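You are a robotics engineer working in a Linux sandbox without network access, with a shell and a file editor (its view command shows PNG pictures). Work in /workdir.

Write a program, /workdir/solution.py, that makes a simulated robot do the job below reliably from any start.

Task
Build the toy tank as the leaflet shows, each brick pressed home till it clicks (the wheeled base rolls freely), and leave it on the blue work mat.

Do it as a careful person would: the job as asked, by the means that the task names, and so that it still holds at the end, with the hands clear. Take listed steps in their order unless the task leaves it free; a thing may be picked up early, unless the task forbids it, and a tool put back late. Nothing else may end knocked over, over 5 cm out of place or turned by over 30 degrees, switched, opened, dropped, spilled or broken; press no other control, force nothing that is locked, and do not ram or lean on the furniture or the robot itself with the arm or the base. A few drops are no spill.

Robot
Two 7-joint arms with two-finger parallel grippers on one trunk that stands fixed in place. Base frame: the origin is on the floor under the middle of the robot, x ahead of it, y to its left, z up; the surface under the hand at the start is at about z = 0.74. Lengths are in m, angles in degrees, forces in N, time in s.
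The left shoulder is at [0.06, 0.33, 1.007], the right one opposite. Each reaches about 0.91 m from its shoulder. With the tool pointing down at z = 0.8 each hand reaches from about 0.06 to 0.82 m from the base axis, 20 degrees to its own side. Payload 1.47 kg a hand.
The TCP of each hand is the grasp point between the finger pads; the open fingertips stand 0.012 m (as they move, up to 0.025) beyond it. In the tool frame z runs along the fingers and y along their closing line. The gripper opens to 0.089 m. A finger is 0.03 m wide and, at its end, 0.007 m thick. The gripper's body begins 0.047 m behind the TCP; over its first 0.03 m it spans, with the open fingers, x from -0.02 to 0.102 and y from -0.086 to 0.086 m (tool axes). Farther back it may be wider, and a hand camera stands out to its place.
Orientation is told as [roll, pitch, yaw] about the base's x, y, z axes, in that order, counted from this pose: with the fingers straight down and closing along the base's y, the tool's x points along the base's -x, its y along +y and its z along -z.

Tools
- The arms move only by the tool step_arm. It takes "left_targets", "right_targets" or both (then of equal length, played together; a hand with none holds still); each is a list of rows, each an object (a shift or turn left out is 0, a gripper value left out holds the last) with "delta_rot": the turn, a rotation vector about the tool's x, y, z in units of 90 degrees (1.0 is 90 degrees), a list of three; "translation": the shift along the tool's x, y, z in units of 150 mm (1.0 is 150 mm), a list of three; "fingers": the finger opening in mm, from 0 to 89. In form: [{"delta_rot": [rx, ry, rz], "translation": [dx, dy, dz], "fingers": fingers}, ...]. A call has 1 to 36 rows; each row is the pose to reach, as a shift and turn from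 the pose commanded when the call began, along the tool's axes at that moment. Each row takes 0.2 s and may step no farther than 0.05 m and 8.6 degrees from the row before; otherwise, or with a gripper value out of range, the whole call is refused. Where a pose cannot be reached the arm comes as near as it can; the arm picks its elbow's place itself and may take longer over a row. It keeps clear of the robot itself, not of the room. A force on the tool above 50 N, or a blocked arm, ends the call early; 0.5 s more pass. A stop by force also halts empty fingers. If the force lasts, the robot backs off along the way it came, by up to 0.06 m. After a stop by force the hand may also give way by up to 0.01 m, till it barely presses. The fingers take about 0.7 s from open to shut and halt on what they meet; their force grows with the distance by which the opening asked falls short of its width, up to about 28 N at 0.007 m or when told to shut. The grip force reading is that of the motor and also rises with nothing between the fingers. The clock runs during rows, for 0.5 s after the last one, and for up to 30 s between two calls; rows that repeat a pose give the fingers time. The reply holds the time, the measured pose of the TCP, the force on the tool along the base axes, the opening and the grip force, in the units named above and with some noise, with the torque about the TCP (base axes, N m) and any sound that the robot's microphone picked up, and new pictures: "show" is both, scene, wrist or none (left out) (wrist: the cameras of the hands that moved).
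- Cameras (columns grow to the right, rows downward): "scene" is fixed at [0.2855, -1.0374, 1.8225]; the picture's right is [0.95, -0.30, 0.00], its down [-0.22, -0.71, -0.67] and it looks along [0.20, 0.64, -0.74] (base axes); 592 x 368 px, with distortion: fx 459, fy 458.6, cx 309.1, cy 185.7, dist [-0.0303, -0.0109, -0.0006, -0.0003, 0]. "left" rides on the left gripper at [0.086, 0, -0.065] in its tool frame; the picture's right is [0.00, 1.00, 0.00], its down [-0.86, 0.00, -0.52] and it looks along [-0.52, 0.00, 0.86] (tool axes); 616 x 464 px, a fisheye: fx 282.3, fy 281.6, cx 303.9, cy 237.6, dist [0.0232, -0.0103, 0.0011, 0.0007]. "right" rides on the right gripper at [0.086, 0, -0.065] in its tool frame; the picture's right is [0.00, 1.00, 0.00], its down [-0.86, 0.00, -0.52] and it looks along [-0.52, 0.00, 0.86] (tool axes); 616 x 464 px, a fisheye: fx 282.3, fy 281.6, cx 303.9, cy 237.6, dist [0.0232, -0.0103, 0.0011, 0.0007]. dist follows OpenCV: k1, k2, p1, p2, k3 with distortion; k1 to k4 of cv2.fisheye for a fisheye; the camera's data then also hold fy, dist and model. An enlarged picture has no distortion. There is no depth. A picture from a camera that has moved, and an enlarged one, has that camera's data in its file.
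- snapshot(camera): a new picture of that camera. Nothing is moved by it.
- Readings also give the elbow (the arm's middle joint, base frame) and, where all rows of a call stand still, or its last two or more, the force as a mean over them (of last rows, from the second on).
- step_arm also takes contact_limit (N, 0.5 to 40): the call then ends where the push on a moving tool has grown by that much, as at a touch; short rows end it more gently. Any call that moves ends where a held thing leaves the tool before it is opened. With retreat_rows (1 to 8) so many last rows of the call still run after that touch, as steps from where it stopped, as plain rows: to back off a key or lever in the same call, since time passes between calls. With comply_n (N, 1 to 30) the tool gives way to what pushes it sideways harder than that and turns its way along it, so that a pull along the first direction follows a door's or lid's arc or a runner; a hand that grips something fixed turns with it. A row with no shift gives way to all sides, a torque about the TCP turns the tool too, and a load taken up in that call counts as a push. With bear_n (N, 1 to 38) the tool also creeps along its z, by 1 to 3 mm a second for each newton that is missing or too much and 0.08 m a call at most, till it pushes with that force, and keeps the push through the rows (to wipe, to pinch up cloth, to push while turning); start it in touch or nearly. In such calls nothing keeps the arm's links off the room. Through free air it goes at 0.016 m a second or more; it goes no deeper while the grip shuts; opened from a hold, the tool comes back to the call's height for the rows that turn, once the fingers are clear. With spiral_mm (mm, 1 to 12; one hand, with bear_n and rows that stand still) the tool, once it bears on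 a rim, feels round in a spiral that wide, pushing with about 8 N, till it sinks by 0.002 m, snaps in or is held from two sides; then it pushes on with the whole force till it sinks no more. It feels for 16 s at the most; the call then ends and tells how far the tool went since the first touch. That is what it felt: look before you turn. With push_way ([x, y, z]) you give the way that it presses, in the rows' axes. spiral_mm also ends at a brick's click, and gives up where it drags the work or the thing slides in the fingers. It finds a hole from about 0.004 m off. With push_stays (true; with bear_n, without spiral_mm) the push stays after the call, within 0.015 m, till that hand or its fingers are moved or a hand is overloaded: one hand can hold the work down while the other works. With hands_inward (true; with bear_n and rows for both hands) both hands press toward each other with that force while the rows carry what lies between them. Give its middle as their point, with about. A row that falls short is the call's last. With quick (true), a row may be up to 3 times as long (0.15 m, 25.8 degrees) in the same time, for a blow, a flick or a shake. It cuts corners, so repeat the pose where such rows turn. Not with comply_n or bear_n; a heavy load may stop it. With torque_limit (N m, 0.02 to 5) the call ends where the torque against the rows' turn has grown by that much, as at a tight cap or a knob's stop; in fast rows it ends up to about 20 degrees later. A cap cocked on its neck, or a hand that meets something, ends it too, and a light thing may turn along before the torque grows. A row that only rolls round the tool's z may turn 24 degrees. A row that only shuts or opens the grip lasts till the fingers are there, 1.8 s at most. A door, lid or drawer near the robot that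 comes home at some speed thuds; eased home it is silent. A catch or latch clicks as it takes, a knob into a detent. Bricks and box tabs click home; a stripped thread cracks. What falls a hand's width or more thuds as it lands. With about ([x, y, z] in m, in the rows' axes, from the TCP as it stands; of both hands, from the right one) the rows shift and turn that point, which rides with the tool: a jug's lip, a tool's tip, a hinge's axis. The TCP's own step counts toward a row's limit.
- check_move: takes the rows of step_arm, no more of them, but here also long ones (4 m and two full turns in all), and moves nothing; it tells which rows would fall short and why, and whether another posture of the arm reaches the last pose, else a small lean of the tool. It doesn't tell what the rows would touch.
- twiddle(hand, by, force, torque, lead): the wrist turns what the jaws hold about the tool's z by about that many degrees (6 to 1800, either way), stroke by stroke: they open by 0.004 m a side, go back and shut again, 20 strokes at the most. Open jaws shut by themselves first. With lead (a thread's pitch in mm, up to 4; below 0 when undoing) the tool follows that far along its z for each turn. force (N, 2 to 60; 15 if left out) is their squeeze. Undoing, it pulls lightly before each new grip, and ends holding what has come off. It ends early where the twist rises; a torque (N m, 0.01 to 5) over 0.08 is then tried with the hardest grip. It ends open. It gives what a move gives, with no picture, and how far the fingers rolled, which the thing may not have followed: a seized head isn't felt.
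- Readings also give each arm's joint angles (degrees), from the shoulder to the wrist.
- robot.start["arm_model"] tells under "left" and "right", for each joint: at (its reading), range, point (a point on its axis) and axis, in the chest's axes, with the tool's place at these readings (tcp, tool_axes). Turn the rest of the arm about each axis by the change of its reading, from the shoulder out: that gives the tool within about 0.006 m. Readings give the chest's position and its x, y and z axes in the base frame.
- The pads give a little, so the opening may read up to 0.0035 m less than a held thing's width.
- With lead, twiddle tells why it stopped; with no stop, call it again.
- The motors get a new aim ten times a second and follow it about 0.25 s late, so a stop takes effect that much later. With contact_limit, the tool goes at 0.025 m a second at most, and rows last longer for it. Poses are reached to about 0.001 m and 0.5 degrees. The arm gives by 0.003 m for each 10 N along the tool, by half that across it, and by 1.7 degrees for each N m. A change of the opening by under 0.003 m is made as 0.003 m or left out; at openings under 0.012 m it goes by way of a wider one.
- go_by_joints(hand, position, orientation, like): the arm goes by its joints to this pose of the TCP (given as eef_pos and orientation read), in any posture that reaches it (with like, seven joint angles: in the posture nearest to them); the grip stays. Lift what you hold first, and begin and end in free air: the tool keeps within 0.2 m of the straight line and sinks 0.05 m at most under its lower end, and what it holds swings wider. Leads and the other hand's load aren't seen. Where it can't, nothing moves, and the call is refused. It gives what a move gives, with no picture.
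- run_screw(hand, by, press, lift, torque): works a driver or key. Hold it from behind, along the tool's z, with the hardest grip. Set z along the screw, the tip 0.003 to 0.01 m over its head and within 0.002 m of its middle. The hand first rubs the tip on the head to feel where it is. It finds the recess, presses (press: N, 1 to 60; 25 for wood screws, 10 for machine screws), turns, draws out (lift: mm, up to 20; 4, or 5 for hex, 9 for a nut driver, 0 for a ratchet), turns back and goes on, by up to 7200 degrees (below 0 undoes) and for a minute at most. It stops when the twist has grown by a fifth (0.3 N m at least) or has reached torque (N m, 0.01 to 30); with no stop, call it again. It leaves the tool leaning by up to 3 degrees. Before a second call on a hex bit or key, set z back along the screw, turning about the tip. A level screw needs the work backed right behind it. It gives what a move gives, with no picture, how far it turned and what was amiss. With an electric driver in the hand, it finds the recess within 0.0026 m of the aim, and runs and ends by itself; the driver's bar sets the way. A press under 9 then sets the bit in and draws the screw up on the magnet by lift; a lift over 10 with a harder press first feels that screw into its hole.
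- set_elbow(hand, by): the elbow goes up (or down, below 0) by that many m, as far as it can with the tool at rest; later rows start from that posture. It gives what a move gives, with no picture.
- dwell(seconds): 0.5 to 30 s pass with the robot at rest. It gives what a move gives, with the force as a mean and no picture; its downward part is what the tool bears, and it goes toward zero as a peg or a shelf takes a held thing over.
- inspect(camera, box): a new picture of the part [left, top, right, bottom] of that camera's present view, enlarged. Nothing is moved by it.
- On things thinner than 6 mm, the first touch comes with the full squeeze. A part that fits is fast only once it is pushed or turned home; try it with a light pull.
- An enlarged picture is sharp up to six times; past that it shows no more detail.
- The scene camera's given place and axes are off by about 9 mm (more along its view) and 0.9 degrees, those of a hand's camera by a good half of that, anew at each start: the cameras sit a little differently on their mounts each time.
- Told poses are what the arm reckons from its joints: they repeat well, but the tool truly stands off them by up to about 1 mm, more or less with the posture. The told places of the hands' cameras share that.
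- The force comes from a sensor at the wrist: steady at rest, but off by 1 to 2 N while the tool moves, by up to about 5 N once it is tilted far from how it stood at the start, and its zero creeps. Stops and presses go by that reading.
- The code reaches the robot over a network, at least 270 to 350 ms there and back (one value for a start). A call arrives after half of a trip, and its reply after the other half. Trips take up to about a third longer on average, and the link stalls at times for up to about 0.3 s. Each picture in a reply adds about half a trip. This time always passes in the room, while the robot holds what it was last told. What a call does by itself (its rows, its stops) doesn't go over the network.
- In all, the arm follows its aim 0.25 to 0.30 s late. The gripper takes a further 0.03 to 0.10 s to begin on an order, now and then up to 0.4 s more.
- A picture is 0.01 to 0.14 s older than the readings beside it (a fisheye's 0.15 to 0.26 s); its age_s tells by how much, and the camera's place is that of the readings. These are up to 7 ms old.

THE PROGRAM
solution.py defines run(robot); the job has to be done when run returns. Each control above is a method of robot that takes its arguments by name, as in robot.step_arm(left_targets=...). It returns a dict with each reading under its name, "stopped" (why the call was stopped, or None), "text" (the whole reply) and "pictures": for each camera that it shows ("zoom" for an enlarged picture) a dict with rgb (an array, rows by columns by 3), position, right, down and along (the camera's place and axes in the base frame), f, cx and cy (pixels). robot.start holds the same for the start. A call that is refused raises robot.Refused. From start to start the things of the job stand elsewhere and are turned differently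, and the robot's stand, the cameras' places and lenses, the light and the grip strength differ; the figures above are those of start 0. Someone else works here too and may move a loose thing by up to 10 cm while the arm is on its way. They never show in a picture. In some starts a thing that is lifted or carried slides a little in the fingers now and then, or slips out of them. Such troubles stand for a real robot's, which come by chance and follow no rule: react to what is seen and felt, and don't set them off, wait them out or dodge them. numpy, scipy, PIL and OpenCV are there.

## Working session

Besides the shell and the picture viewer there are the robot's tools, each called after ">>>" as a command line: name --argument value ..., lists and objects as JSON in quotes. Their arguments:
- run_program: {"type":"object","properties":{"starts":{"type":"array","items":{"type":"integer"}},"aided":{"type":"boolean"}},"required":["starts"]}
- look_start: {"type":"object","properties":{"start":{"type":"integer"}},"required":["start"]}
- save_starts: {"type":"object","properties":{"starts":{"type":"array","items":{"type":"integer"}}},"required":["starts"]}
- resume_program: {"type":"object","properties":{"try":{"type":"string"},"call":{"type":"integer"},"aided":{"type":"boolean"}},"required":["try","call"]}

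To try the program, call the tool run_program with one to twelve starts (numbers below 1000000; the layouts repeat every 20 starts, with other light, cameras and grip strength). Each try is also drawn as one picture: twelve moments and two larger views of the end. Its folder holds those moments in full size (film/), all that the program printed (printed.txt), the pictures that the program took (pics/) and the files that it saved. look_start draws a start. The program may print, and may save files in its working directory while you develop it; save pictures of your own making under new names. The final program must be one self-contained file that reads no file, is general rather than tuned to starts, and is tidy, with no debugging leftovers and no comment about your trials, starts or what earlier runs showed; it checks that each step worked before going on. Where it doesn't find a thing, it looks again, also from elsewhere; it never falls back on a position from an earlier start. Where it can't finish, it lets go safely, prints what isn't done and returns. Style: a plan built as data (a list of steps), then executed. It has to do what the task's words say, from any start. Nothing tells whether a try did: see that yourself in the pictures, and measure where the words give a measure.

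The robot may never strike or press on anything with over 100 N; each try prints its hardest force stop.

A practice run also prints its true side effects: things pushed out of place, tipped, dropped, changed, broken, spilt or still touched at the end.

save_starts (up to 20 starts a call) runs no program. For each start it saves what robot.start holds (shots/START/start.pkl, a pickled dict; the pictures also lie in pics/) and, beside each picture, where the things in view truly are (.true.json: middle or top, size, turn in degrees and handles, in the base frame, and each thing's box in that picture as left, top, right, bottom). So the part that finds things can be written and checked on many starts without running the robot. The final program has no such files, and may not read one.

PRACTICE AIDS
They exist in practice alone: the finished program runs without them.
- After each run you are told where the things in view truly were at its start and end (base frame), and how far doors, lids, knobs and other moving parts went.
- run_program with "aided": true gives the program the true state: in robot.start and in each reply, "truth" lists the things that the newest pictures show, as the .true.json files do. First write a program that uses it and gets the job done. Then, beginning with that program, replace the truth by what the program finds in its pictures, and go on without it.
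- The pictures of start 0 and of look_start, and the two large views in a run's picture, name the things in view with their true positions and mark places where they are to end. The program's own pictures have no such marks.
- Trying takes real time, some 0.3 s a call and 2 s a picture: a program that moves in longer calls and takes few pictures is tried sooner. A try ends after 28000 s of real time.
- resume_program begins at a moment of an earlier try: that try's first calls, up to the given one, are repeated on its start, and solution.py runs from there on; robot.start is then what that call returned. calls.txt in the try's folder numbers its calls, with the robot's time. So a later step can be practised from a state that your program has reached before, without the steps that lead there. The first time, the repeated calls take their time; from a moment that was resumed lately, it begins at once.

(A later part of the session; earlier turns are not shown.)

```bash
cd /workdir; cat src/10_geometry.py src/20_plan.py
```

```text
"""Build the toy tank of the leaflet on the blue mat.

The hand cameras find the parts by fitting brick models to enlarged pictures. The left arm brings
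far parts to the right arm, which works through PLAN: it lines each part up by sight, feels it onto
its studs and presses until it clicks. Lengths are in mm, angles in degrees, forces in N.
"""
from contextlib import suppress
from copy import copy
from dataclasses import dataclass
from functools import partial
from itertools import islice, product

import cv2
import numpy as np
from numpy.linalg import inv, norm
from scipy.spatial import ConvexHull, cKDTree
from scipy.spatial.transform import Rotation

# ------------------------------------------------------------------------------------------ poses


def frame(xyz=(0, 0, 0), yaw=0.0, pitch=0.0, roll=0.0):
    pose = np.eye(4)
    pose[:3, :3] = Rotation.from_euler('xyz', [roll, pitch, yaw], degrees=True).as_matrix()
    pose[:3, 3] = xyz
    return pose


def nudge(six):
    """The pose given by a shift and a rotation vector."""
    pose = np.eye(4)
    pose[:3, :3] = Rotation.from_rotvec(np.array(six[3:], float), degrees=True).as_matrix()
    pose[:3, 3] = six[:3]
    return pose


def about(pose, six):
    """The pose shifted along, and turned round its own origin about, the outer frame's axes."""
    pivot = frame(pose[:3, 3])
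    return pivot @ nudge(six) @ inv(pivot) @ pose


def params(pose):
    return np.r_[pose[:3, 3], Rotation.from_matrix(pose[:3, :3]).as_rotvec(degrees=True)]


def apply(pose, points):
    return np.asarray(points, float) @ pose[:3, :3].T + pose[:3, 3]


def shifted(pose, shift):
    pose = pose.copy()
    pose[:len(shift), 3] += shift
    return pose


def raised(pose, height):
    return shifted(pose, (0, 0, height))


def yaw_of(pose):
    return np.degrees(np.arctan2(pose[1, 0] - pose[0, 1], pose[0, 0] + pose[1, 1]))


def tilt_of(pose):
    return np.degrees(np.arccos(np.clip(pose[2, 2], -1, 1)))


def levelled(pose):
    return frame(pose[:3, 3], yaw_of(pose))


def wrap(angle, period=360):
    return (angle + period / 2) % period - period / 2


def grid(xs, ys):
    """All points (x, y, 0), by rows of equal x."""
    return np.stack(np.meshgrid(xs, ys, [0.0], indexing='ij'), -1)[:, :, 0]


# ----------------------------------------------------------------------------------------- shapes

PITCH, LEVEL, PLAY, WALL = 16.0, 6.4, 0.2, 3.0
STUD_HEIGHT, STUD_RADIUS, STUD_BORE = 4.25, 4.7, 2.9
DECK_HEIGHT, MAT_THICKNESS = 32.0, 2.0
CLEAR_EDGE, SHADED_EDGE = 1.0, 0.3


class Shape:
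    """A solid made of prisms and cylinders, with points along its edges for fitting to pictures."""

    def __init__(self):
        self.hulls = []
        self.pieces = []
        self.corners = np.zeros((0, 3))
        self.cylinders = np.zeros((0, 5))
        self.points = np.zeros((0, 3))
        self.tangents = np.zeros((0, 3))
        self.weights = np.zeros(0)

    def _edge(self, points, tangents, weight):
        self.points = np.vstack([self.points, points])
        self.tangents = np.vstack([self.tangents, tangents])
        self.weights = np.r_[self.weights, np.broadcast_to(weight, len(points))]

    def _line(self, a, b):
        a, b = np.array(a, float), np.array(b, float)
        length = norm(b - a)
        count = max(1, int(length / 1.5))
        along = (1 + (np.arange(count) + 0.5) / count * (length - 2)) / length
        self._edge(a + along[:, None] * (b - a), np.tile((b - a) / length, (count, 1)),
                   SHADED_EDGE if a[2] == b[2] == 0 else CLEAR_EDGE)

    def _circle(self, x, y, z, radius, weight):
        turn = np.linspace(0, 2 * np.pi, int(radius * 2.1) * 2, endpoint=False)
        cos, sin = np.cos(turn), np.sin(turn)
        points = np.c_[x + radius * cos, y + radius * sin, z + 0 * turn]
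        self._edge(points, np.c_[-sin, cos, 0 * turn], weight)
        return points

    def prism(self, outline, y0, y1, edges=True):
        corners = np.array([(x, y, z) for x, z in outline for y in (y0, y1)], float)
        self.pieces.append(corners)
        self.corners = np.vstack([self.corners, corners])
        self.hulls.append(np.unique(ConvexHull(corners).equations.round(6), axis=0))
        if edges:
            for (x, z), (x_next, z_next) in zip(outline, outline[1:] + outline[:1]):
                self._line((x, y0, z), (x, y1, z))
                self._line((x, y0, z), (x_next, y0, z_next))
                self._line((x, y1, z), (x_next, y1, z_next))
        return self

    def box(self, x0, x1, y0, y1, z0, z1, edges=True):
        return self.prism([(x0, z0), (x1, z0), (x1, z1), (x0, z1)], y0, y1, edges)

    def cylinder(self, x, y, z, radius, height):
        self.cylinders = np.vstack([self.cylinders, [x, y, z, radius, height]])
        self.pieces.append(np.vstack([self._circle(x, y, z, radius, SHADED_EDGE),
                                      self._circle(x, y, z + height, radius, CLEAR_EDGE)]))
        return self

    def studs(self, columns, rows, z, x0=0.0):
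        for x, y, _ in grid(range(columns), range(rows)).reshape(-1, 3):
            x, y = x0 + (x - (columns - 1) / 2) * PITCH, (y - (rows - 1) / 2) * PITCH
            self.cylinder(x, y, z, STUD_RADIUS, STUD_HEIGHT)
            self._circle(x, y, z + STUD_HEIGHT, STUD_BORE, CLEAR_EDGE)
        return self

    def hollow(self, a, b, circular=False):
        """Adds the inner rim of the walls to the underside, whose half sizes are given."""
        a, b = a - WALL, b - WALL
        if circular:
            self._circle(0, 0, 0, a, CLEAR_EDGE)
        else:
            for side in (-1, 1):
                self._line((-a, side * b, 0), (a, side * b, 0))
                self._line((side * a, -b, 0), (side * a, b, 0))
        return self

    def joined(self, other, pose):
        """This solid together with another, which stands upright at the given pose."""
        both = Shape()
        both.hulls = self.hulls + [hull @ inv(pose) for hull in other.hulls]
        both.pieces = self.pieces + [apply(pose, piece) for piece in other.pieces]
        both.corners = np.vstack([self.corners, apply(pose, other.corners)])
        both.cylinders = np.vstack([self.cylinders, np.c_[apply(pose, other.cylinders[:, :3]),
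                                                          other.cylinders[:, 3:]]])
        both._edge(self.points, self.tangents, self.weights)
        both._edge(apply(pose, other.points), other.tangents @ pose[:3, :3].T, other.weights)
        return both

    def outline(self):
        """Points that stand for the solid when clearances are worked out."""
        return np.vstack([self.points[::2], self.corners])

    def hides(self, points, eye):
        """Which of the points this solid hides from the eye."""
        rays = eye - points
        reach = norm(rays, axis=1)
        rays /= reach[:, None]
        hidden = np.zeros(len(points), bool)
        with np.errstate(all='ignore'):
            for hull in self.hulls:
                rate = rays @ hull[:, :3].T + 1e-9
                cross = -(points @ hull[:, :3].T + hull[:, 3] + 0.02) / rate
                enter = np.where(rate < 0, cross, 0).max(1, initial=0)
                leave = np.minimum(np.where(rate > 0, cross, np.inf).min(1), reach)
                hidden |= leave - enter > 0.25
            left = np.flatnonzero(~hidden)
            if len(self.cylinders):
                x, y, z, radius, height = self.cylinders.T.astype(np.float32)
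                (px, py, pz), (rx, ry, rz) = (v[left].T[..., None].astype(np.float32) for v in (points, rays))
                a = rx ** 2 + ry ** 2 + 1e-9
                b = (px - x) * rx + (py - y) * ry
                root = np.sqrt(b * b - a * ((px - x) ** 2 + (py - y) ** 2 - (radius - 0.02) ** 2))
                foot, top = (z + 0.02 - pz) / rz, (z + height - 0.02 - pz) / rz
                enter = np.maximum(np.maximum((-b - root) / a, np.minimum(foot, top)), 0)
                leave = np.minimum((root - b) / a, np.maximum(foot, top))
                hidden[left] = (leave - enter > 0.25).any(1)
        return hidden

    def seen_from(self, eye):
        """The edge points in sight, the cylinders' flanks among them, with tangents and weights."""
        points = [self.points]
        for x, y, z, radius, height in self.cylinders:
            away = np.hypot(eye[0] - x, eye[1] - y)
            if away > 2 * radius:
                turns = np.arctan2(eye[1] - y, eye[0] - x) + np.array([-1, 1]) * np.arccos(radius / away)
                points.append([(x + radius * np.cos(turn), y + radius * np.sin(turn), z + up)
                               for turn in turns for up in np.arange(1.3, height - 1, 1.5)])
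        points = np.vstack(points)
        flanks = len(points) - len(self.points)
        tangents = np.vstack([self.tangents, np.tile((0, 0, 1.0), (flanks, 1))])
        weights = np.r_[self.weights, np.full(flanks, CLEAR_EDGE)]
        seen = ~self.hides(points, eye)
        return points[seen], tangents[seen], weights[seen]


class MatCorner(Shape):
    """Two sides of the mat. Their upper edge shows from within, and their lower edge from without."""

    def seen_from(self, eye):
        tangents = np.repeat(np.eye(3)[:2], 100, axis=0)
        points = tangents * np.tile(np.linspace(8, 200, 100), 2)[:, None]
        points[:, 2] = MAT_THICKNESS * (tangents[:, 1::-1] @ eye[:2] > 0)
        return points, tangents, np.full(len(points), CLEAR_EDGE)


def half(studs):
    return studs * PITCH / 2 - PLAY


def brick(columns, rows, levels):
    a, b, top = half(columns), half(rows), levels * LEVEL
    return Shape().box(-a, a, -b, b, 0, top).studs(columns, rows, top).hollow(a, b)


def round_brick(columns, rows, levels):
    radius, top = half(columns), levels * LEVEL
    return Shape().cylinder(0, 0, 0, radius, top).studs(columns, rows, top).hollow(radius, radius, circular=True)


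def sloped_brick(columns, rows, levels):
    a, b, top = half(columns), half(rows), levels * LEVEL
    outline = [(-a, 0), (a, 0), (a, 7.5), (0, top), (-a, top)]
    return Shape().prism(outline, -b, b).studs(1, rows, top, -PITCH / 2).hollow(a, b)


def wheeled_base(columns, rows, levels):
    a, b, top = half(columns), half(rows), levels * LEVEL
    shape = Shape().box(-a, a, -b, b, top - 9.6, top).studs(columns, rows, top)
    for x in (-48, 0, 48):
        tyre = [(x + 14 * np.cos(turn), 14 + 14 * np.sin(turn)) for turn in np.arange(16) * np.pi / 8]
        shape.prism(tyre, -45, -33, edges=False).prism(tyre, 33, 45, edges=False)
    return shape


class Kind:
    """A kind of part. Its x runs along the tank, and its origin is the middle of its underside."""

    def __init__(self, name, colour, form, columns, rows, levels):
        self.name, self.colour, self.model = name, colour, (form, columns, rows, levels)
        self.shape = form(columns, rows, levels)
        self.half = np.array([half(columns), half(rows)])
        self.height = levels * LEVEL
        self.middle = np.array([0, 0, self.height / 2])
        self.round = form is round_brick
        self.peg = columns == rows == 1
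        self.period = 360 if form is sloped_brick else 15 if self.peg else 90 if self.round else 180
        a, b = self.half * (0.7 if self.round else 1) - 1.5
        self.footprint = grid(np.linspace(-a, a, columns + 1), np.linspace(-b, b, rows + 1)).reshape(-1, 3)


# ------------------------------------------------------------------------------------------- plan

BASE = Kind('wheeled base', 'dark', wheeled_base, 8, 4, 5)
BLACK_PLATE = Kind('black 2x6 plate', 'dark', brick, 2, 6, 1)
GREEN_BRICK = Kind('green 2x6 brick', 'green', brick, 6, 2, 3)
GREEN_SLOPE = Kind('green slope', 'green', sloped_brick, 2, 4, 3)
YELLOW_PEG = Kind('yellow round brick', 'yellow', round_brick, 1, 1, 3)
GREY_PEG = Kind('grey round brick', 'grey', round_brick, 1, 1, 3)
BLACK_PEG = Kind('black round brick', 'black', round_brick, 1, 1, 3)
BEIGE_PLATE = Kind('beige 2x4 plate', 'beige', brick, 2, 4, 1)
LIME_SLOPE = Kind('light green slope', 'lime', sloped_brick, 2, 4, 3)
LIME_BRICK = Kind('light green 2x4 brick', 'lime', brick, 2, 4, 3)
BARREL = Kind('dark grey 1x8 brick', 'dark', brick, 8, 1, 3)
BROWN_DRUM = Kind('brown round brick', 'brown', round_brick, 2, 2, 3)
LIME_BAR = Kind('light green 1x3 brick', 'lime', brick, 3, 1, 3)
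GREEN_PLATE = Kind('green 2x3 plate', 'green', brick, 3, 2, 1)
BEIGE_DISC = Kind('beige round plate', 'beige', round_brick, 2, 2, 1)


@dataclass(frozen=True)
class Step:
    panel: int                  # the leaflet's picture
    kind: Kind
    at: tuple                   # the part's middle, in studs from the tank's rear right corner
    level: int                  # plate heights over the deck
    studs: int                  # how many studs it goes onto
    across: str                 # the tank's axis along which the fingers close
    offset: float = 0.0         # the fingers' middle from the part's, along the other axis
    tips: float = 5.5           # the fingertips' height over the part's underside
    side: tuple = (0, 0)        # the free side to come from, where the part goes against another
    ledge: bool = False         # whether the part behind it offers a rim, one plate high, to get caught on

    @property
    def slot(self):
        """The part's pose in the tank's frame."""
        return frame(((self.at[0] - 4) * PITCH, (self.at[1] - 3) * PITCH, DECK_HEIGHT + self.level * LEVEL))

    @property
    def rests(self):
        """The heights at which the part may rest while it is not lined up."""
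        return (STUD_HEIGHT, LEVEL) if self.ledge else (STUD_HEIGHT,)

    @property
    def force(self):
        """A push that is enough to send the part home."""
        return 5.0 + 3.0 * self.studs


PLAN = [
    Step(2, BLACK_PLATE, (4, 3), 0, 8, 'x', tips=2.5),
    Step(2, BLACK_PLATE, (1, 3), 0, 8, 'x', tips=2.5),
    Step(2, BLACK_PLATE, (7, 3), 0, 8, 'x', tips=2.5),
    Step(3, GREEN_BRICK, (3, 1), 1, 8, 'y', offset=-6),
    Step(3, GREEN_BRICK, (3, 5), 1, 8, 'y', offset=-6),
    Step(4, GREEN_SLOPE, (7, 3), 1, 8, 'y', offset=2.5, side=(1, 0)),
    Step(4, YELLOW_PEG, (7.5, 0.5), 1, 1, 'x', offset=-10, side=(0, -1)),
    Step(4, YELLOW_PEG, (7.5, 5.5), 1, 1, 'x', offset=10, side=(0, 1)),
    Step(5, GREY_PEG, (6.5, 2.5), 4, 1, 'x'),
    Step(5, BEIGE_PLATE, (1, 3), 4, 4, 'x', tips=1.0),
    Step(6, LIME_SLOPE, (5, 3), 4, 4, 'y', offset=-4, side=(-1, 0)),
    Step(6, LIME_BRICK, (3, 3), 4, 4, 'y', side=(-1, 0), ledge=True),
    Step(7, BROWN_DRUM, (1, 3), 5, 4, 'y', offset=-3, side=(-1, 0)),
    Step(7, BARREL, (6, 2.5), 7, 4, 'y', offset=-28, ledge=True),
    Step(8, BLACK_PEG, (2.5, 1.5), 7, 1, 'x', offset=-10, side=(0, -1)),
    Step(8, LIME_BAR, (3.5, 3.5), 7, 3, 'x', offset=10, tips=12.0, side=(0, 1)),
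    Step(9, GREEN_PLATE, (3.5, 3), 10, 6, 'y', offset=7, tips=1.0),
    Step(9, BLACK_PEG, (2.5, 1.5), 10, 1, 'x', offset=-10, side=(0, -1)),
    Step(10, BEIGE_DISC, (4, 3), 11, 4, 'y', offset=3, tips=1.0),
]


def tank_after(steps):
    """The tank as it stands after these steps."""
    tank = copy(BASE)
    tank.name, tank.colour, tank.model, tank.period = 'tank', None, None, 360
    for step in steps:
        tank.shape = tank.shape.joined(step.kind.shape, step.slot)
    return tank


class Trouble(Exception):
    """A step didn't work; it is tried again after a fresh look at the place, if one is given."""

    def __init__(self, what, place=None):
        super().__init__(what)
        self.place = place


@dataclass(eq=False)
class Thing:
    kind: Kind
    pose: np.ndarray

    @property
    def shape(self):
        return self.kind.shape

    @property
    def xy(self):
        return self.pose[:2, 3]

    def outline(self):
        return apply(self.pose, self.shape.outline())

    def feet(self):
        points = self.shape.outline()
        return apply(self.pose, points[points[:, 2] < 0.5])
```

```bash
cd /workdir; cat src/30_vision.py src/35_identify.py
```

```text
# ----------------------------------------------------------------------------------------- vision

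ON_TABLE = (9, 9, 0.5, 0.3, 0.3, 5)
FIT_RANGES = (2, 1.2, 0.7, 0.5)
GOOD_FIT, FAIR_FIT = 0.6, 0.4


def disc(size):
    return cv2.getStructuringElement(cv2.MORPH_ELLIPSE, (size, size))


def sample(image, pixels, method=cv2.INTER_LINEAR):
    pixels = pixels.astype(np.float32)
    return cv2.remap(image, pixels[..., 0], pixels[..., 1], method)


def bluish(colours):
    return colours[..., 2] > 1.45 * colours[..., 0]


def gradients(rgb, blur):
    image = cv2.GaussianBlur(np.log(rgb.astype(np.float32) + 18), (0, 0), blur)
    return cv2.Sobel(image, cv2.CV_32F, 1, 0) / 8, cv2.Sobel(image, cv2.CV_32F, 0, 1) / 8


class Closeup:
    """An enlarged picture of a hand camera. Blockers are (pose, shape) pairs that may hide edges."""

    def __init__(self, picture, hand, camera, fingers):
        self.rgb, self.focal = picture['rgb'], picture['f']
        self.centre = np.array([picture['cx'], picture['cy']])
        self.hand, self.camera, self.fingers = hand, camera, fingers
        self.smooth = cv2.GaussianBlur(self.rgb.astype(np.float32), (0, 0), 1.0)
        self.tensor = None

    def pixels(self, points):
        """Projects points given in the camera's frame."""
        return self.centre + self.focal * points[..., :2] / points[..., 2:]

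    def project(self, pose, points):
        return self.pixels(apply(inv(self.camera) @ pose, points))

    def scale(self, pose):
        """Pixels per mm at this place."""
        return self.focal / apply(inv(self.camera), pose[:3, 3])[2]

    def edges(self, pose, shape, blockers=()):
        """The edge points in sight, with their pixels, normals and weights."""
        eye = self.camera[:3, 3]
        points, tangents, weights = shape.seen_from(apply(inv(pose), eye))
        pixels = self.project(pose, points)
        along = self.project(pose, points + 0.1 * tangents) - pixels
        length = norm(along, axis=1)
        seen = (pixels > 6).all(1) & (pixels < np.array(self.rgb.shape[1::-1]) - 7).all(1) & (length > 1e-3)
        for place, blocker in [(self.hand, self.fingers), *blockers]:
            seen[seen] = ~blocker.hides(apply(inv(place) @ pose, points[seen]), apply(inv(place), eye))
        normals = np.c_[-along[seen, 1], along[seen, 0]] / length[seen, None]
        return points[seen], pixels[seen], normals, weights[seen]

    def match(self, pixels, normals, reach):
        """How far along its normal each point's nearest clear edge lies, and how sure that is."""
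        steps = np.arange(-reach - 2, reach + 3)
        line = pixels[:, None] + steps[None, :, None] * normals[:, None]
        across = np.c_[normals[:, 1], -normals[:, 0]][:, None]
        profile = np.mean([sample(self.smooth, line + side * across) for side in (-1.5, 0, 1.5)], 0)
        slope = norm(profile[:, 2:] - profile[:, :-2], axis=2) / 2
        inner, steps = slope[:, 1:-1], steps[2:-2]
        peaks = (inner >= slope[:, :-2]) & (inner > slope[:, 2:])
        merit = peaks * np.sqrt(inner) * np.exp(-0.5 * (steps / (0.7 * reach)) ** 2)
        rows, best = np.arange(len(pixels)), merit.argmax(1)
        before, peak, after = (slope[rows, best + i] for i in range(3))
        offsets = steps[best] + np.clip((before - after) / np.minimum(2 * (before - 2 * peak + after), -1e-6), -1, 1)
        sure = np.clip((peak - 0.8) / (1.5 + 0.03 * profile.mean((1, 2))), 0, 1)
        return offsets, sure * peaks.any(1)

    def map_edges(self, scale, blur):
        gx, gy = (g * scale for g in gradients(self.rgb, max(1.0, blur * scale)))
        self.tensor = np.dstack([(gx * gx).sum(2), 2 * (gx * gy).sum(2), (gy * gy).sum(2)])

    def discount(self, pose, shape):
        """Wipes the edges that a known thing accounts for from the edge map."""
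        _, pixels, normals, _ = self.edges(pose, shape)
        if len(pixels) >= 10:
            offsets, sure = self.match(pixels, normals, 3)
            for pixel in pixels[(np.abs(offsets) < 1.5) & (sure > 0.3)]:
                cv2.circle(self.tensor, pixel.round().astype(int).tolist(), round(1.2 * self.scale(pose)), (0, 0, 0), -1)

    def support(self, pose, shape, shifts, blockers=(), tilts=np.eye(3)[None]):
        """How well the picture bears out the shape at each shift and tilt (0 to 1), and how much of it shows."""
        if self.tensor is None:
            self.map_edges(self.scale(pose), 0.45)
        points, _, normals, weights = self.edges(pose, shape, blockers)
        if len(points) < 10:
            return np.zeros(len(shifts)), 0.0
        some = np.random.RandomState(0).permutation(len(points))[:300]
        axes = (self.camera[:3, :3].T @ tilts @ pose[:3, :3]).astype(np.float32)
        places = apply(inv(self.camera), pose[:3, 3] + shifts).astype(np.float32)
        near = points[some].astype(np.float32) @ axes.transpose(0, 2, 1) + places[:, None]
        nx, ny = normals[some].T.astype(np.float32)
        tensor = sample(self.tensor, self.pixels(near), cv2.INTER_NEAREST)
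        edge = np.sqrt(np.maximum((tensor * np.c_[nx * nx, nx * ny, ny * ny]).sum(2), 0))
        return (edge / (edge + 0.3)) @ weights[some] / weights[some].sum(), weights.sum()

    def search(self, poses, shape, shifts, blockers=()):
        """The best of these poses and shifts."""
        scores = np.array([self.support(pose, shape, shifts, blockers)[0] for pose in poses])
        pose, shift = np.unravel_index(scores.argmax(), scores.shape)
        return shifted(poses[pose], shifts[shift])

    def refine(self, pose, shape, prior=ON_TABLE, blockers=()):
        """The pose nearby that fits best, and the share of its edges that were found."""
        camera = self.camera
        change, share = adjust([(self, shape, blockers, lambda x: (camera, pose @ nudge(x)))], prior)
        return pose @ nudge(change), share

    def locate(self, pose, shape, span, turns=(0,), prior=ON_TABLE, blockers=()):
        """Fits a shape that lies within span of the pose, turned by about one of the turns."""
        steps = np.arange(-span, span + 0.01, 1.0)
        poses = [pose @ frame(yaw=turn) for turn in turns]
        pose = self.search(poses, shape, grid(steps, steps).reshape(-1, 3), blockers)
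        return self.refine(pose, shape, prior, blockers)

    def silhouette(self, pose, shape):
        mask = np.zeros(self.rgb.shape[:2], np.uint8)
        for piece in shape.pieces:
            cv2.fillConvexPoly(mask, cv2.convexHull(self.project(pose, piece).round().astype(np.int32)), 1)
        return mask

    def headings(self, middle, radius):
        """The two directions on the table, modulo a right angle, that most edges follow."""
        steps = np.arange(-radius, radius, 0.4)
        pixels = self.project(frame(middle), grid(steps, steps))
        inside = cv2.erode(sample(np.ones(self.rgb.shape[:2], np.uint8), pixels), disc(13))
        gy, gx = gradients(sample(self.rgb, pixels), 1.5)
        doubled = (gx * gx - gy * gy).sum(2) + 2j * (gx * gy).sum(2)
        strength = np.abs(doubled) ** 0.5 * inside
        votes = np.bincount((np.degrees(np.angle(doubled)) / 2).round().astype(int).ravel() % 90,
                            (strength ** 2 / (strength ** 2 + 0.05 ** 2)).ravel(), 90)
        votes = sum(np.roll(votes, i) * (3 - abs(i)) for i in range(-2, 3))
        first = votes.argmax()
        return first, np.where(np.abs(wrap(np.arange(90) - first, 90)) > 5, votes, 0).argmax()


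def adjust(sights, prior, ranges=FIT_RANGES):
    """Fits unknowns x, 0 within about prior, to the edges in some close-ups.

    Each sight is (close-up, shape, blockers, x -> (camera's pose, shape's pose)).
    Returns x and the share of the edges that were found where they belong.
    """
    prior = np.array(prior, float)
    x = np.zeros(len(prior))
    for reach in ranges:
        matches, sure, spread, total = [], [], [], 0.0
        for view, shape, blockers, poses in sights:
            view.camera, pose = poses(x)
            points, pixels, normals, weights = view.edges(pose, shape, blockers)
            if len(points) < 10:
                return x, 0.0
            steps = max(2, round(reach * view.scale(pose)))
            offsets, found = view.match(pixels, normals, steps)
            matches.append((view, poses, points, normals, (pixels * normals).sum(1) + offsets))
            sure.append(found * weights)
            spread.append(np.full(len(points), max(0.8, 0.35 * steps)))
            total += weights.sum()
        sure, spread = np.concatenate(sure), np.concatenate(spread)
        misses = edge_misses(matches, x)
        slopes = np.stack([(edge_misses(matches, x + 0.01 * unit) - misses) / 0.01 for unit in np.eye(len(x))], 1)
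        step = np.zeros(len(x))
        for _ in range(6):
            trust = 0.1 * sure / (1 + ((misses + slopes @ step) / spread) ** 2) ** 2
            step = -np.linalg.solve(slopes.T @ (trust[:, None] * slopes) + np.diag(prior ** -2),
                                    slopes.T @ (trust * misses) + x / prior ** 2)
        x = x + step
    return x, sure[np.abs(edge_misses(matches, x)) < 1.5].sum() / total


def edge_misses(matches, x):
    misses = []
    for view, poses, points, normals, targets in matches:
        camera, pose = poses(x)
        misses.append((view.pixels(apply(inv(camera) @ pose, points)) * normals).sum(1) - targets)
    return np.concatenate(misses)


def fisheye(lens, points):
    """Pixels of a hand camera's plain picture for points in its frame."""
    off_axis = np.hypot(points[..., 0], points[..., 1]) + 1e-9
    angle = np.arctan2(off_axis, points[..., 2])
    angle = angle * (1 + sum(k * angle ** (2 * i + 2) for i, k in enumerate(lens['dist'])))
    return (lens['cx'], lens['cy']) + (lens['f'], lens['fy']) * points[..., :2] * (angle / off_axis)[..., None]


class WideView(Closeup):
    """A hand camera's plain picture, without the rows that the gripper fills."""

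    def __init__(self, picture, hand, camera, fingers):
        super().__init__({**picture, 'rgb': picture['rgb'][:int(picture['cy'] + 0.2 * picture['f'])]}, hand, camera, fingers)
        self.lens = picture

    def pixels(self, points):
        return fisheye(self.lens, points)


class Overview:
    """A hand camera's plain picture as a map of the table: what is bare top, mat, or something else."""

    CELL = 1.5

    def __init__(self, picture, camera, table_height):
        rgb = picture['rgb']
        self.eye = camera[:3, 3]
        steps = np.arange(-480, 480, self.CELL)
        self.points = grid(steps, steps) + (*self.eye[:2], table_height)
        pixels = fisheye(picture, apply(inv(camera), self.points))
        in_front = (norm(pixels - (picture['cx'], picture['cy']), axis=2) < 0.98 * picture['f']) & (pixels[..., 1] > 2)
        self.seen = in_front & (pixels[..., 1] < picture['cy'] + 0.2 * picture['f'])
        gx, gy = gradients(rgb, 1.0)
        rough = np.sqrt((gx * gx + gy * gy).mean(2))
        self.rough = sample(rough, pixels)
        limit = max(0.014, 3.5 * np.median(self.rough[self.seen]))
        smooth = cv2.morphologyEx((rough < limit).astype(np.uint8), cv2.MORPH_OPEN, disc(3))
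        smooth = sample(smooth, pixels, cv2.INTER_NEAREST) * self.seen
        _, labels, stats, _ = cv2.connectedComponentsWithStats(smooth, connectivity=4)
        self.colours = sample(rgb, pixels).astype(float) + 1
        self.mat, self.top, self.white = np.zeros_like(self.seen), np.zeros_like(self.seen), None
        near = norm(self.points[..., :2] - self.eye[:2], axis=2) < 260
        regions = [labels == i for i in np.flatnonzero(stats[:, 4] * self.CELL ** 2 > 2000) if i]
        regions = [(region, np.median(self.colours[region], 0)) for region in regions]
        for region, colour in sorted(regions, key=lambda item: -(item[0] & near).sum() * item[1].mean()):
            if bluish(colour):
                self.mat |= region
            elif self.white is None:
                self.top, self.white = region, colour
            elif self.joins_top(region, colour):
                self.top |= region
        self.bare = cv2.morphologyEx((self.top | self.mat).astype(np.uint8), cv2.MORPH_OPEN, disc(9))
        self.covered = cv2.morphologyEx(1 - self.bare, cv2.MORPH_OPEN, disc(9)) > 0
        well_seen = self.seen & (norm(self.points[..., :2] - self.eye[:2], axis=2) < 370)
        self.inside = cv2.distanceTransform(well_seen.astype(np.uint8), cv2.DIST_L2, 5) * self.CELL

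    def joins_top(self, region, colour):
        """Whether this smooth region is more of the table's top, cut off by the mat or by parts."""
        ratio = np.log(colour / self.white)
        return np.ptp(ratio) < 0.12 and ratio.mean() > -0.45 and (region & self.hull()).sum() > 0.3 * region.sum()

    def hull(self):
        mask = (self.top | self.mat).astype(np.uint8)
        if mask.any():
            cv2.fillConvexPoly(mask, cv2.convexHull(cv2.findNonZero(mask)), 1)
        return mask > 0

    def cells(self, points):
        return ((points[..., 1::-1] - self.points[0, 0, 1::-1]) / self.CELL)

    def shows_whole(self, thing):
        inside = self.inside[self.shadow(thing.outline()) > 0]
        return inside.size > 0 and inside.min() > 14

    def solid(self, blob):
        """Whether a patch is more than a shadow: it has sharp edges, and is not as blue as the mat."""
        core = cv2.erode(blob.astype(np.uint8), disc(5)) > 0
        return np.percentile(self.rough[core], 70) > 0.03 and bluish(self.colours[core]).mean() < 0.6

    def shadow(self, points):
        """The map cells that a convex solid through these points hides."""
        drop = (self.eye[2] - self.points[0, 0, 2]) / np.maximum(self.eye[2] - points[:, 2:], 20)
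        mask = np.zeros(self.seen.shape, np.uint8)
        cells = self.cells(self.eye + (points - self.eye) * drop)
        cv2.fillConvexPoly(mask, cv2.convexHull(cells.round().astype(np.int32)), 1)
        return mask


# ------------------------------------------------------------------------------------ recognition

TABLE_ALBEDO = (0.68, 0.58, 0.38)
COLOURS = {             # the least and most red share, green share, and lightness of the darkest spots
    'green': ((0, 0.5, 0), (0.28, 1, 1)),
    'lime': ((0.28, 0.43, 0.005), (0.52, 0.7, 1)),
    'yellow': ((0.53, 0, 0.006), (1, 0.43, 1)),
    'brown': ((0.48, 0, 0), (0.75, 0.33, 0.02)),
    'beige': ((0.455, 0.28, 0.015), (0.63, 0.42, 1)),
    'grey': ((0, 0, 0.007), (0.52, 0.43, 1)),
    'black': ((0, 0, 0), (0.52, 0.43, 0.007)),
    'dark': ((0, 0, 0), (0.49, 0.43, 0.06)),
}


def colours_of(view, pose, shape, white, blockers=()):
    """The colours that a part may have, judged by its darker half, which has no glare."""
    mask = view.silhouette(pose, shape)
    eye = view.camera[:3, 3]
    mask[view.silhouette(view.hand, view.fingers) > 0] = 0
    for place, blocker in blockers:
        if norm(place[:2, 3] - eye[:2]) < norm(pose[:2, 3] - eye[:2]):
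            mask[view.silhouette(place, blocker) > 0] = 0
    pixels = view.smooth[cv2.erode(mask, disc(2 * int(view.scale(pose)) + 1)) > 0]
    if len(pixels) < 30:
        return []
    light = (pixels / white) ** 2.2 * TABLE_ALBEDO
    level = light.mean(1)
    darker = light[level <= np.median(level)].mean(0) + 0.002
    traits = np.r_[darker[:2] / darker.sum(), np.percentile(level, 3)]
    dbg_log('      colour', traits.round(3).tolist())  # DBG
    return [name for name, (least, most) in COLOURS.items() if (least <= traits).all() and (traits < most).all()]


def guesses_for(kinds, view, overview, blob, ground, blockers):
    """The likeliest pose of each form of part within a blob of the overview, the best first."""
    centres = overview.points[blob][::1 + blob.sum() // 15000]
    middle = np.r_[centres[:, :2].mean(0), ground(centres.mean(0))]
    shifts = (centres - middle) * (1, 1, 0)
    headings = view.headings(middle, norm(shifts, axis=1).max() + 8)
    room = cv2.dilate(overview.covered.astype(np.uint8), disc(5))
    guesses = []
    for kind in sorted({kind.model: kind for kind in kinds}.values(), key=lambda kind: -len(kind.shape.points)):
        if guesses and len(kind.shape.points) < 2 * max(guess[0] for guess in guesses):
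            break
        turns = np.add.outer(headings, range(0, kind.period, 90)).ravel()
        found = []
        for turn in range(0, kind.period, 15 if kind.peg else 10) if kind.round else turns:
            pose = frame(middle, turn)
            cells = overview.cells(apply(pose, kind.footprint) + shifts[:, None])
            fitting = shifts[sample(room, cells, cv2.INTER_NEAREST).all(1)]
            if len(fitting):
                scores, shown = view.support(pose, kind.shape, fitting, blockers)
                found.append(((scores.max() - 0.2) * shown, kind, shifted(pose, fitting[scores.argmax()])))
        guesses += sorted(found, key=lambda guess: -guess[0])[:1]
    return [guess[1:] for guess in sorted(guesses, key=lambda guess: -guess[0])]


def identify(kinds, view, overview, blob, ground, blockers):
    """The part that explains most of a blob of the overview, or None."""
    best, merit = None, 0
    for form, pose in guesses_for(kinds, view, overview, blob, ground, blockers)[:5]:
        pose[2, 3] = ground(pose[:2, 3])
        pose, share = view.refine(pose, form.shape, (9, 9, 0.8, 0.7, 0.7, 5), blockers)
        shown = view.edges(pose, form.shape, blockers)[3].sum()
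        dbg_log('    guess', DBG['n'], form.name, pose[:3, 3], 'share %.2f shown %.0f' % (share, shown))  # DBG
        if share > GOOD_FIT and (share - 0.45) * shown > merit:
            colours = colours_of(view, pose, form.shape, overview.white, blockers)
            for kind in kinds:
                if kind.model == form.model and kind.colour in [*colours, None]:
                    best, merit = Thing(kind, pose), (share - 0.45) * shown
    return best
```

```bash
cd /workdir; cat src/40_arm.py
```

```text
# ------------------------------------------------------------------------------------------- arms

# Hand frame: at the TCP, z from the fingertips to the wrist, y along the closing line, x away from the camera.
HAND_TO_TOOL = np.diag([-1.0, 1, -1, 1])
CAMERA = frame((-86, 0, 65), yaw=90, roll=148.96)
WIDEST, FINGER_HALF_WIDTH = 89.0, 15.5
TWIST_MARGIN, FOREARM_CRANK, STEEP = 12.0, 12.7, 42.0
GIVE_ALONG, GIVE_ACROSS = 0.42, 0.17     # mm for each N that the hand presses down with


def finger_depth(opening):
    """How far the fingertips stand beyond the TCP."""
    return float(np.interp(opening, [0, 16, 32, 48, 64, 70, 89], [24.1, 25, 24.7, 23, 20, 18.4, 12.2]))


def hand_boxes(opening):
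    """The hand as columns (x0, x1, y0, y1, foot) that reach upward: six for the fingers, then the body."""
    tip, inner, span = -finger_depth(opening), opening / 2, max(opening / 2 + 42, 62)
    boxes = []
    for wide, y0, y1, foot in ((FINGER_HALF_WIDTH, 0, 7, 0), (9.5, 0, 13.5, 11), (17, -2, 22, 38)):
        boxes += [(-wide, wide, inner + y0, inner + y1, tip + foot), (-wide, wide, -inner - y1, -inner - y0, tip + foot)]
    return np.array(boxes + [(-20, 20, -span, span, 32), (-104, 0, -30, 30, 45),
                             (-45, 45, -span, span, 70), (-75, 75, -75, 75, 130)])


def hand_solids(opening):
    """The corners of the lower ends of the hand's columns."""
    return [np.stack(np.meshgrid((x0, x1), (y0, y1), (foot, foot + max(foot, 40))), -1).reshape(-1, 3)
            for x0, x1, y0, y1, foot in hand_boxes(opening)]


def lowest(hand, opening):
    """How low the fingertips reach, or the hand's body with some room round it."""
    corners = np.vstack(hand_solids(opening))
    return (apply(hand, corners)[:, 2] - 5 * (corners[:, 2] > 30)).min()


def finger_shape(opening):
    fingers = Shape()
    for x0, x1, y0, y1, foot in hand_boxes(opening)[:6]:
        fingers.box(x0 - 0.7, x1 + 0.7, y0 - 0.5, y1 + 0.7, foot - 0.7, 60, edges=False)
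    return fingers


def clearance(hand, opening, points):
    """The least gap between the hand and the points; the body is given more room than the fingers."""
    points = points[norm(points[:, :2] - hand[:2, 3] - 120 * hand[:2, 2], axis=1) < 260]
    x, y, z = apply(inv(hand), points).T[..., None]
    x0, x1, y0, y1, foot = hand_boxes(opening).T
    gaps = np.max([x0 - x, x - x1, y0 - y, y - y1, foot - z], 0) - np.where(foot > 30, 6, 0)
    return gaps.min(initial=50.0)


def line(start, goal, step):
    change = params(inv(start) @ goal)
    count = int(max(1, np.ceil(norm(change[:3]) / step), np.ceil(norm(change[3:]) / 8)))
    return [start @ nudge(change * (i + 1) / count) for i in range(count)]


def upright(hand):
    """The pose from which a hand leans steeply, and to which it returns."""
    return raised(levelled(hand), 30)


class Link:
    """The robot, with its newest readings."""

    def __init__(self, robot):
        self.robot, self.reply = robot, robot.start

    def call(self, control, **arguments):
        try:
            reply = getattr(self.robot, control)(**arguments)
        except self.robot.Refused as refusal:
            raise Trouble(f'{control} was refused: {refusal}') from refusal
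        DBG['calls'] = DBG.get('calls', 0) + 1  # DBG
        if 'left_eef_pos' in reply:
            self.reply = reply
        return reply


class Arm:
    def __init__(self, link, side):
        self.link, self.side = link, side
        start = link.robot.start
        model = start['arm_model'][side]
        joints = np.array(model['point']) * 1000
        self.shoulder = np.array(start['chest position']) * 1000 + joints[1] @ np.array(start['chest axes'])
        self.upper, self.fore = norm(joints[3] - joints[1]), norm(joints[5] - joints[3])
        to_wrist = joints[5] - np.array(model['tcp']) * 1000
        self.wrist_up = abs(to_wrist @ model['axis'][6])
        self.wrist_back = np.sqrt(to_wrist @ to_wrist - self.wrist_up ** 2)
        self.roll_sign = np.sign(model['axis'][6][2])
        self.lens = link.call('snapshot', camera=side)['pictures'][side]
        self.mount = CAMERA
        self.aim = self.pose
        self.load = None
        self.clicks, self.failed_trips = 0, 0
        self.parked = start

    @property
    def pose(self):
        roll, pitch, yaw = self.link.reply[self.side + '_orientation']
        return frame(np.array(self.link.reply[self.side + '_eef_pos']) * 1000, yaw, pitch, roll)

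    @property
    def opening(self):
        return self.link.reply[self.side + '_width'] * 1000

    @property
    def force(self):
        return np.array(self.link.reply[self.side + '_contact_force'])

    def azimuth(self, xy):
        return np.degrees(np.arctan2(xy[1] - self.shoulder[1], xy[0] - self.shoulder[0]))

    def distance(self, xy):
        return norm(np.asarray(xy)[..., :2] - self.shoulder[:2], axis=-1)

    def posture(self, hand):
        """With the elbow up: the wrist's centre, the hand's twist on the forearm (0 to 360), and how far
        the wrist is from being straight (0 to 1), which is where it may turn over."""
        axis = hand[:3, 2]
        forearm = hand[:3, 3] - self.shoulder
        for _ in range(3):
            outward = forearm - (forearm @ axis) * axis
            outward /= norm(outward)
            wrist = hand[:3, 3] + self.wrist_up * axis - self.wrist_back * outward
            span = wrist - self.shoulder
            stretch = norm(span)
            bend = np.arccos(np.clip((self.fore ** 2 + stretch ** 2 - self.upper ** 2) / (2 * self.fore * stretch), -1, 1))
            slope = np.arcsin(span[2] / stretch) - bend
            forearm = np.r_[np.cos(slope) * span[:2] / norm(span[:2]), np.sin(slope)]
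        _, aside, upward = axis @ frame(yaw=self.azimuth(wrist), pitch=FOREARM_CRANK - np.degrees(slope))[:3, :3]
        twist = np.degrees(np.arctan2(-outward @ hand[:3, 1], outward @ hand[:3, 0])) % 360
        return wrist, twist, upward + 0.3 * abs(aside)

    def stretch(self, hand):
        return norm(self.posture(hand)[0] - self.shoulder)

    def reaches(self, hand):
        wrist, twist, bent = self.posture(hand)
        if tilt_of(hand) > STEEP:
            own_side = wrist[1] / self.shoulder[1] > 0.15 and wrist[0] > self.shoulder[0] + 280
            if not (own_side and bent > 0.6 and abs(twist - 180) < 150 and self.reaches(upright(hand))):
                return False
        return (115 < norm(wrist - self.shoulder) < self.upper + self.fore - 12
                and abs(twist - 180) < 180 - TWIST_MARGIN and bent > 0.3)

    def passes(self, hand):
        """Whether the hand can go through this pose on its way."""
        wrist, _, bent = self.posture(hand)
        return norm(wrist - self.shoulder) < self.upper + self.fore - 4 and bent > 0.2

    def play(self, poses, fingers=None, **options):
        """Runs through the poses, a row each. Returns why it was stopped, or None."""
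        while poses:
            turns = [norm(params(inv(self.aim) @ pose)[3:]) for pose in poses[:36]]
            count = next((i for i, turn in enumerate(turns) if turn > 165), len(turns))
            rows = []
            for pose in poses[:count]:
                change = params(HAND_TO_TOOL @ inv(self.aim) @ pose @ HAND_TO_TOOL)
                rows.append({'translation': (change[:3] / 150).tolist(), 'delta_rot': (change[3:] / 90).tolist()})
                if fingers is not None:
                    rows[-1]['fingers'] = float(np.clip(fingers, 0, WIDEST))
            reply = self.link.call('step_arm', **{self.side + '_targets': rows}, **options)
            self.clicks += sum(row.count('click') for row in reply['text'].splitlines() if row.startswith('heard'))
            dbg_reply(self, reply)  # DBG
            if reply['stopped']:
                self.aim = self.pose
                return reply['stopped']
            self.aim, poses = poses[count - 1], poses[count:]
        return None

    def glide(self, poses, fingers=None, **options):
        """Runs through poses at which nothing should stop the hand."""
        stopped = self.play(poses, fingers, **options)
        if stopped:
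            raise Trouble(f'the {self.side} hand was stopped: {stopped}')

    def follow(self, poses, fingers=None):
        """Goes through free air, and makes sure of arriving."""
        goal = poses[-1]
        for _ in range(2):
            self.glide(poses + [goal] * 2, fingers)
            miss = params(inv(goal) @ self.pose)
            if norm(miss[:3]) < 2.5 and norm(miss[3:]) < 1.5:
                self.aim = goal @ nudge(miss / 2)
                return
            self.aim = self.pose
            if norm(miss[:3]) > 25:
                break
            poses = line(self.aim, goal, 10)
        raise Trouble(f'the {self.side} hand fell short')

    def lift_elbow(self):
        """Brings the elbow back up if it has swung aside, toward a wall or the other arm."""
        elbow = np.array(self.link.reply[self.side + '_elbow']) * 1000
        aside = self.distance(elbow) * np.sin(np.radians(self.azimuth(elbow) - self.azimuth(self.pose[:2, 3])))
        if abs(aside) > 55:
            self.link.call('set_elbow', hand=self.side, by=0.3)
            dbg_log('  elbow', self.side, aside, elbow, np.array(self.link.reply[self.side + '_elbow']) * 1000)  # DBG

    def move(self, *goals, step=20, fingers=None):
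        poses = [self.aim]
        for goal in goals:
            poses += line(poses[-1], goal, step)
        self.follow(poses[1:], fingers)

    def grip(self, opening):
        self.play([self.aim] * 3, opening)

    def routes(self, goal):
        """Ways to the goal that never wind the wrist past its ends, as poses at height 0, two to a row."""
        start, end = self.aim[:2, 3], goal[:2, 3]
        joint = 180 + self.roll_sign * self.link.reply[self.side + '_joint angles'][6]
        twists = [near + wrap(yaw_of(pose) - self.azimuth(pose[:2, 3]) - near)
                  for pose, near in ((self.aim, joint), (goal, self.posture(goal)[1]))]
        leans = [params(inv(levelled(pose)) @ pose)[3:5] for pose in (self.aim, goal)]
        middle = (start + end) / 2
        inward = np.array([max(middle[0] - 110, self.shoulder[0] + 270), middle[1]])
        inside = np.array([min(middle[0], self.shoulder[0] + 360), 0.45 * middle[1]])
        share, pace = np.linspace(0, 1, 401), 22 if self.load else 40
        for via, turning in ((middle, (0, 1)), (middle, (0, 0.1)), (middle, (0.9, 1)), (middle, (0.45, 0.55)),
                             (inward, (0.45, 0.55)), (inside, (0.45, 0.55))):
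            x, y = (np.interp(share, (0, 0.5, 1), (start[i], via[i], end[i])) for i in (0, 1))
            path = np.c_[x, y, self.azimuth((x, y)) + np.interp(share, turning, twists),
                         leans[0] + np.outer(np.interp(share, turning, (0, 1)), leans[1] - leans[0])]
            steps = np.diff(path, axis=0)
            rows = np.r_[0, np.cumsum(np.maximum(norm(steps[:, :2], axis=1) / pace, norm(steps[:, 2:], axis=1) / 8)) + share[1:] / 100]
            stations = np.linspace(0, rows[-1], 2 * int(rows[-1]) + 3)
            yield [frame((x, y, 0), yaw) @ nudge((0, 0, 0, roll, pitch, 0))
                   for x, y, yaw, roll, pitch in np.transpose([np.interp(stations, rows, column) for column in path.T])]

    def height_over(self, hand, points, floor, solids):
        """The lowest height of the TCP at which these solids of the hand pass well over the floor and the points."""
        level = levelled(hand)
        near = apply(inv(level), points[norm(points[:, :2] - hand[:2, 3] - 100 * hand[:2, 2], axis=1) < 230])
        height = 0.0
        for solid in solids:
            solid = apply(inv(level) @ hand, solid)
            low, high = solid.min(0), solid.max(0)
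            under = ((near[:, :2] > low[:2] - 12) & (near[:, :2] < high[:2] + 12)).all(1)
            height = max(height, near[under, 2].max(initial=floor) + 14 - low[2])
        return height

    def travel(self, goal, points, floor, fingers=None):
        """Goes to the goal, no higher on the way than the points make it."""
        if tilt_of(goal) > STEEP:
            self.travel(upright(goal), points, floor, fingers)
            return self.move(goal)
        if tilt_of(self.aim) > STEEP:
            self.move(upright(self.aim))
        self.failed_trips += 1
        solids = hand_solids(max(self.opening, fingers or 0)) + ([self.load.outline()] if self.load else [])
        start, ends = self.aim, (self.aim[2, 3], goal[2, 3])
        best = None
        for route in self.routes(goal):
            needed = np.array([ends[0]] + [self.height_over(hand, points, floor, solids) for hand in route[1:-1]] + [ends[1]])
            apart = np.abs(np.subtract.outer(range(len(route)), range(len(route))))
            heights = np.maximum((needed - 13 * np.maximum(apart - 2, 0)).max(1), min(ends))
            route = [raised(hand, height) for hand, height in zip(route, heights)]
            if heights.max() < min(ends) + 400 and all(map(self.passes, route[1:])):
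                cost = heights.max() + 0.3 * len(route)
                if best is None or cost < best[0]:
                    best = cost, route
                if heights.max() < max(ends) + 15:
                    break
        if best is None:
            raise Trouble(f'no free way for the {self.side} hand')
        route = best[1]
        rise = line(start, route[0], 25) + route[:1] if route[0][2, 3] > ends[0] + 1 else []
        fall = route[-1:] + line(route[-1], goal, 25) if route[-1][2, 3] > ends[1] + 1 else []
        rows = rise + route[2::2] + fall
        stride = 6 if self.distance(points[points[:, 2] > self.shoulder[2] + 200]).min(initial=1000) < 400 else 16
        while len(rows) > stride + 2:
            self.glide(rows[:stride], fingers)
            self.lift_elbow()
            rows = rows[stride:]
        self.follow(rows, fingers)
        self.lift_elbow()
        self.failed_trips = 0

    def unwind(self):
        """Takes an arm that has got stuck back, by its joints, to where it last stood parked."""
        self.link.call('go_by_joints', hand=self.side, position=list(self.parked[self.side + '_eef_pos']),
                       orientation=list(self.parked[self.side + '_orientation']),
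                       like=list(self.parked[self.side + '_joint angles']))
        self.aim, self.failed_trips = self.pose, 0

    def grope(self, goal):
        """Goes to the goal unless something is in the way. Tells whether it got there."""
        met = self.play(line(self.aim, goal, 3) + [goal] * 2, contact_limit=4)
        if met and 'force on the tool changed' not in met:
            raise Trouble(f'the {self.side} hand was stopped: {met}')
        if not met:
            self.aim = goal @ nudge(params(inv(goal) @ self.pose) / 2)
        return not met

    def bear(self, force, sway=None):
        """Presses straight down, and either gives way to the sides or sways: far that way, less far back."""
        press = {'bear_n': force, 'push_way': (-(self.aim @ HAND_TO_TOOL)[2, :3]).tolist()}
        if sway is None:
            self.glide([self.aim] * 5, comply_n=3, **press)
        else:
            shares = np.interp(range(1, 21), (0, 7, 17, 20), (0, 1, -0.45, 0))
            self.glide([shifted(self.aim, share * sway) for share in shares], **press)

    def inward(self):
        """The level direction from the hand to the shoulder. A hand that presses down creeps the other way."""
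        xy = self.pose[:2, 3]
        return np.r_[(self.shoulder[:2] - xy) / self.distance(xy), 0]

    def ease(self):
        """Ends a press, in which the hand was sent some way past where it stands."""
        for _ in range(3):
            pose = self.pose
            self.aim = shifted(pose, self.force[2] * (GIVE_ACROSS * self.inward() - (0, 0, GIVE_ALONG)))
            self.play(line(self.aim, pose, 4) + [pose] * 2)
            if self.force[2] < 3:
                break
        self.aim = self.pose

    def touch(self, *stages):
        """Goes down by (depth, mm a row) stages until the hand meets something. Tells whether it did."""
        start, poses = self.aim, [self.aim]
        for depth, step in stages:
            poses += line(poses[-1], raised(start, -depth), step)
        met = self.play(poses[1:] + poses[-1:], contact_limit=4)
        if met and 'force on the tool changed' not in met:
            raise Trouble(f'the {self.side} hand was stopped: {met}')
        self.aim = raised(start, self.aim[2, 3] - start[2, 3])
        return bool(met)

    def closeup(self, point, radius):
        """An enlarged picture of what lies within this radius of the point."""
        hand = self.pose
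        seen = apply(inv(hand @ self.mount), point)
        column, row = fisheye(self.lens, seen)
        size = max(self.lens['f'] * np.arctan(radius / norm(seen)), 30)
        rows, columns = self.lens['rgb'].shape[:2]
        box = [int(np.clip(value, 0, end)) for value, end in
               ((column - size, columns - 20), (row - size, rows - 20), (column + size, columns), (row + size, rows))]
        picture = self.link.call('inspect', camera=self.side, box=box)['pictures']['zoom']
        dbg_picture(self, 'zoom', picture, hand, point, radius)  # DBG
        return Closeup(picture, hand, hand @ self.mount, finger_shape(self.opening))

    def wide_view(self):
        picture = self.link.call('snapshot', camera=self.side)['pictures'][self.side]
        dbg_picture(self, 'cal', picture, self.pose, 0, 0)  # DBG
        return WideView(picture, self.pose, self.pose @ self.mount, finger_shape(self.opening))

    def overview(self, table_height):
        picture = self.link.call('snapshot', camera=self.side)['pictures'][self.side]
        dbg_picture(self, 'wide', picture, self.pose, table_height, 0)  # DBG
        return Overview(picture, self.pose @ self.mount, table_height)
```

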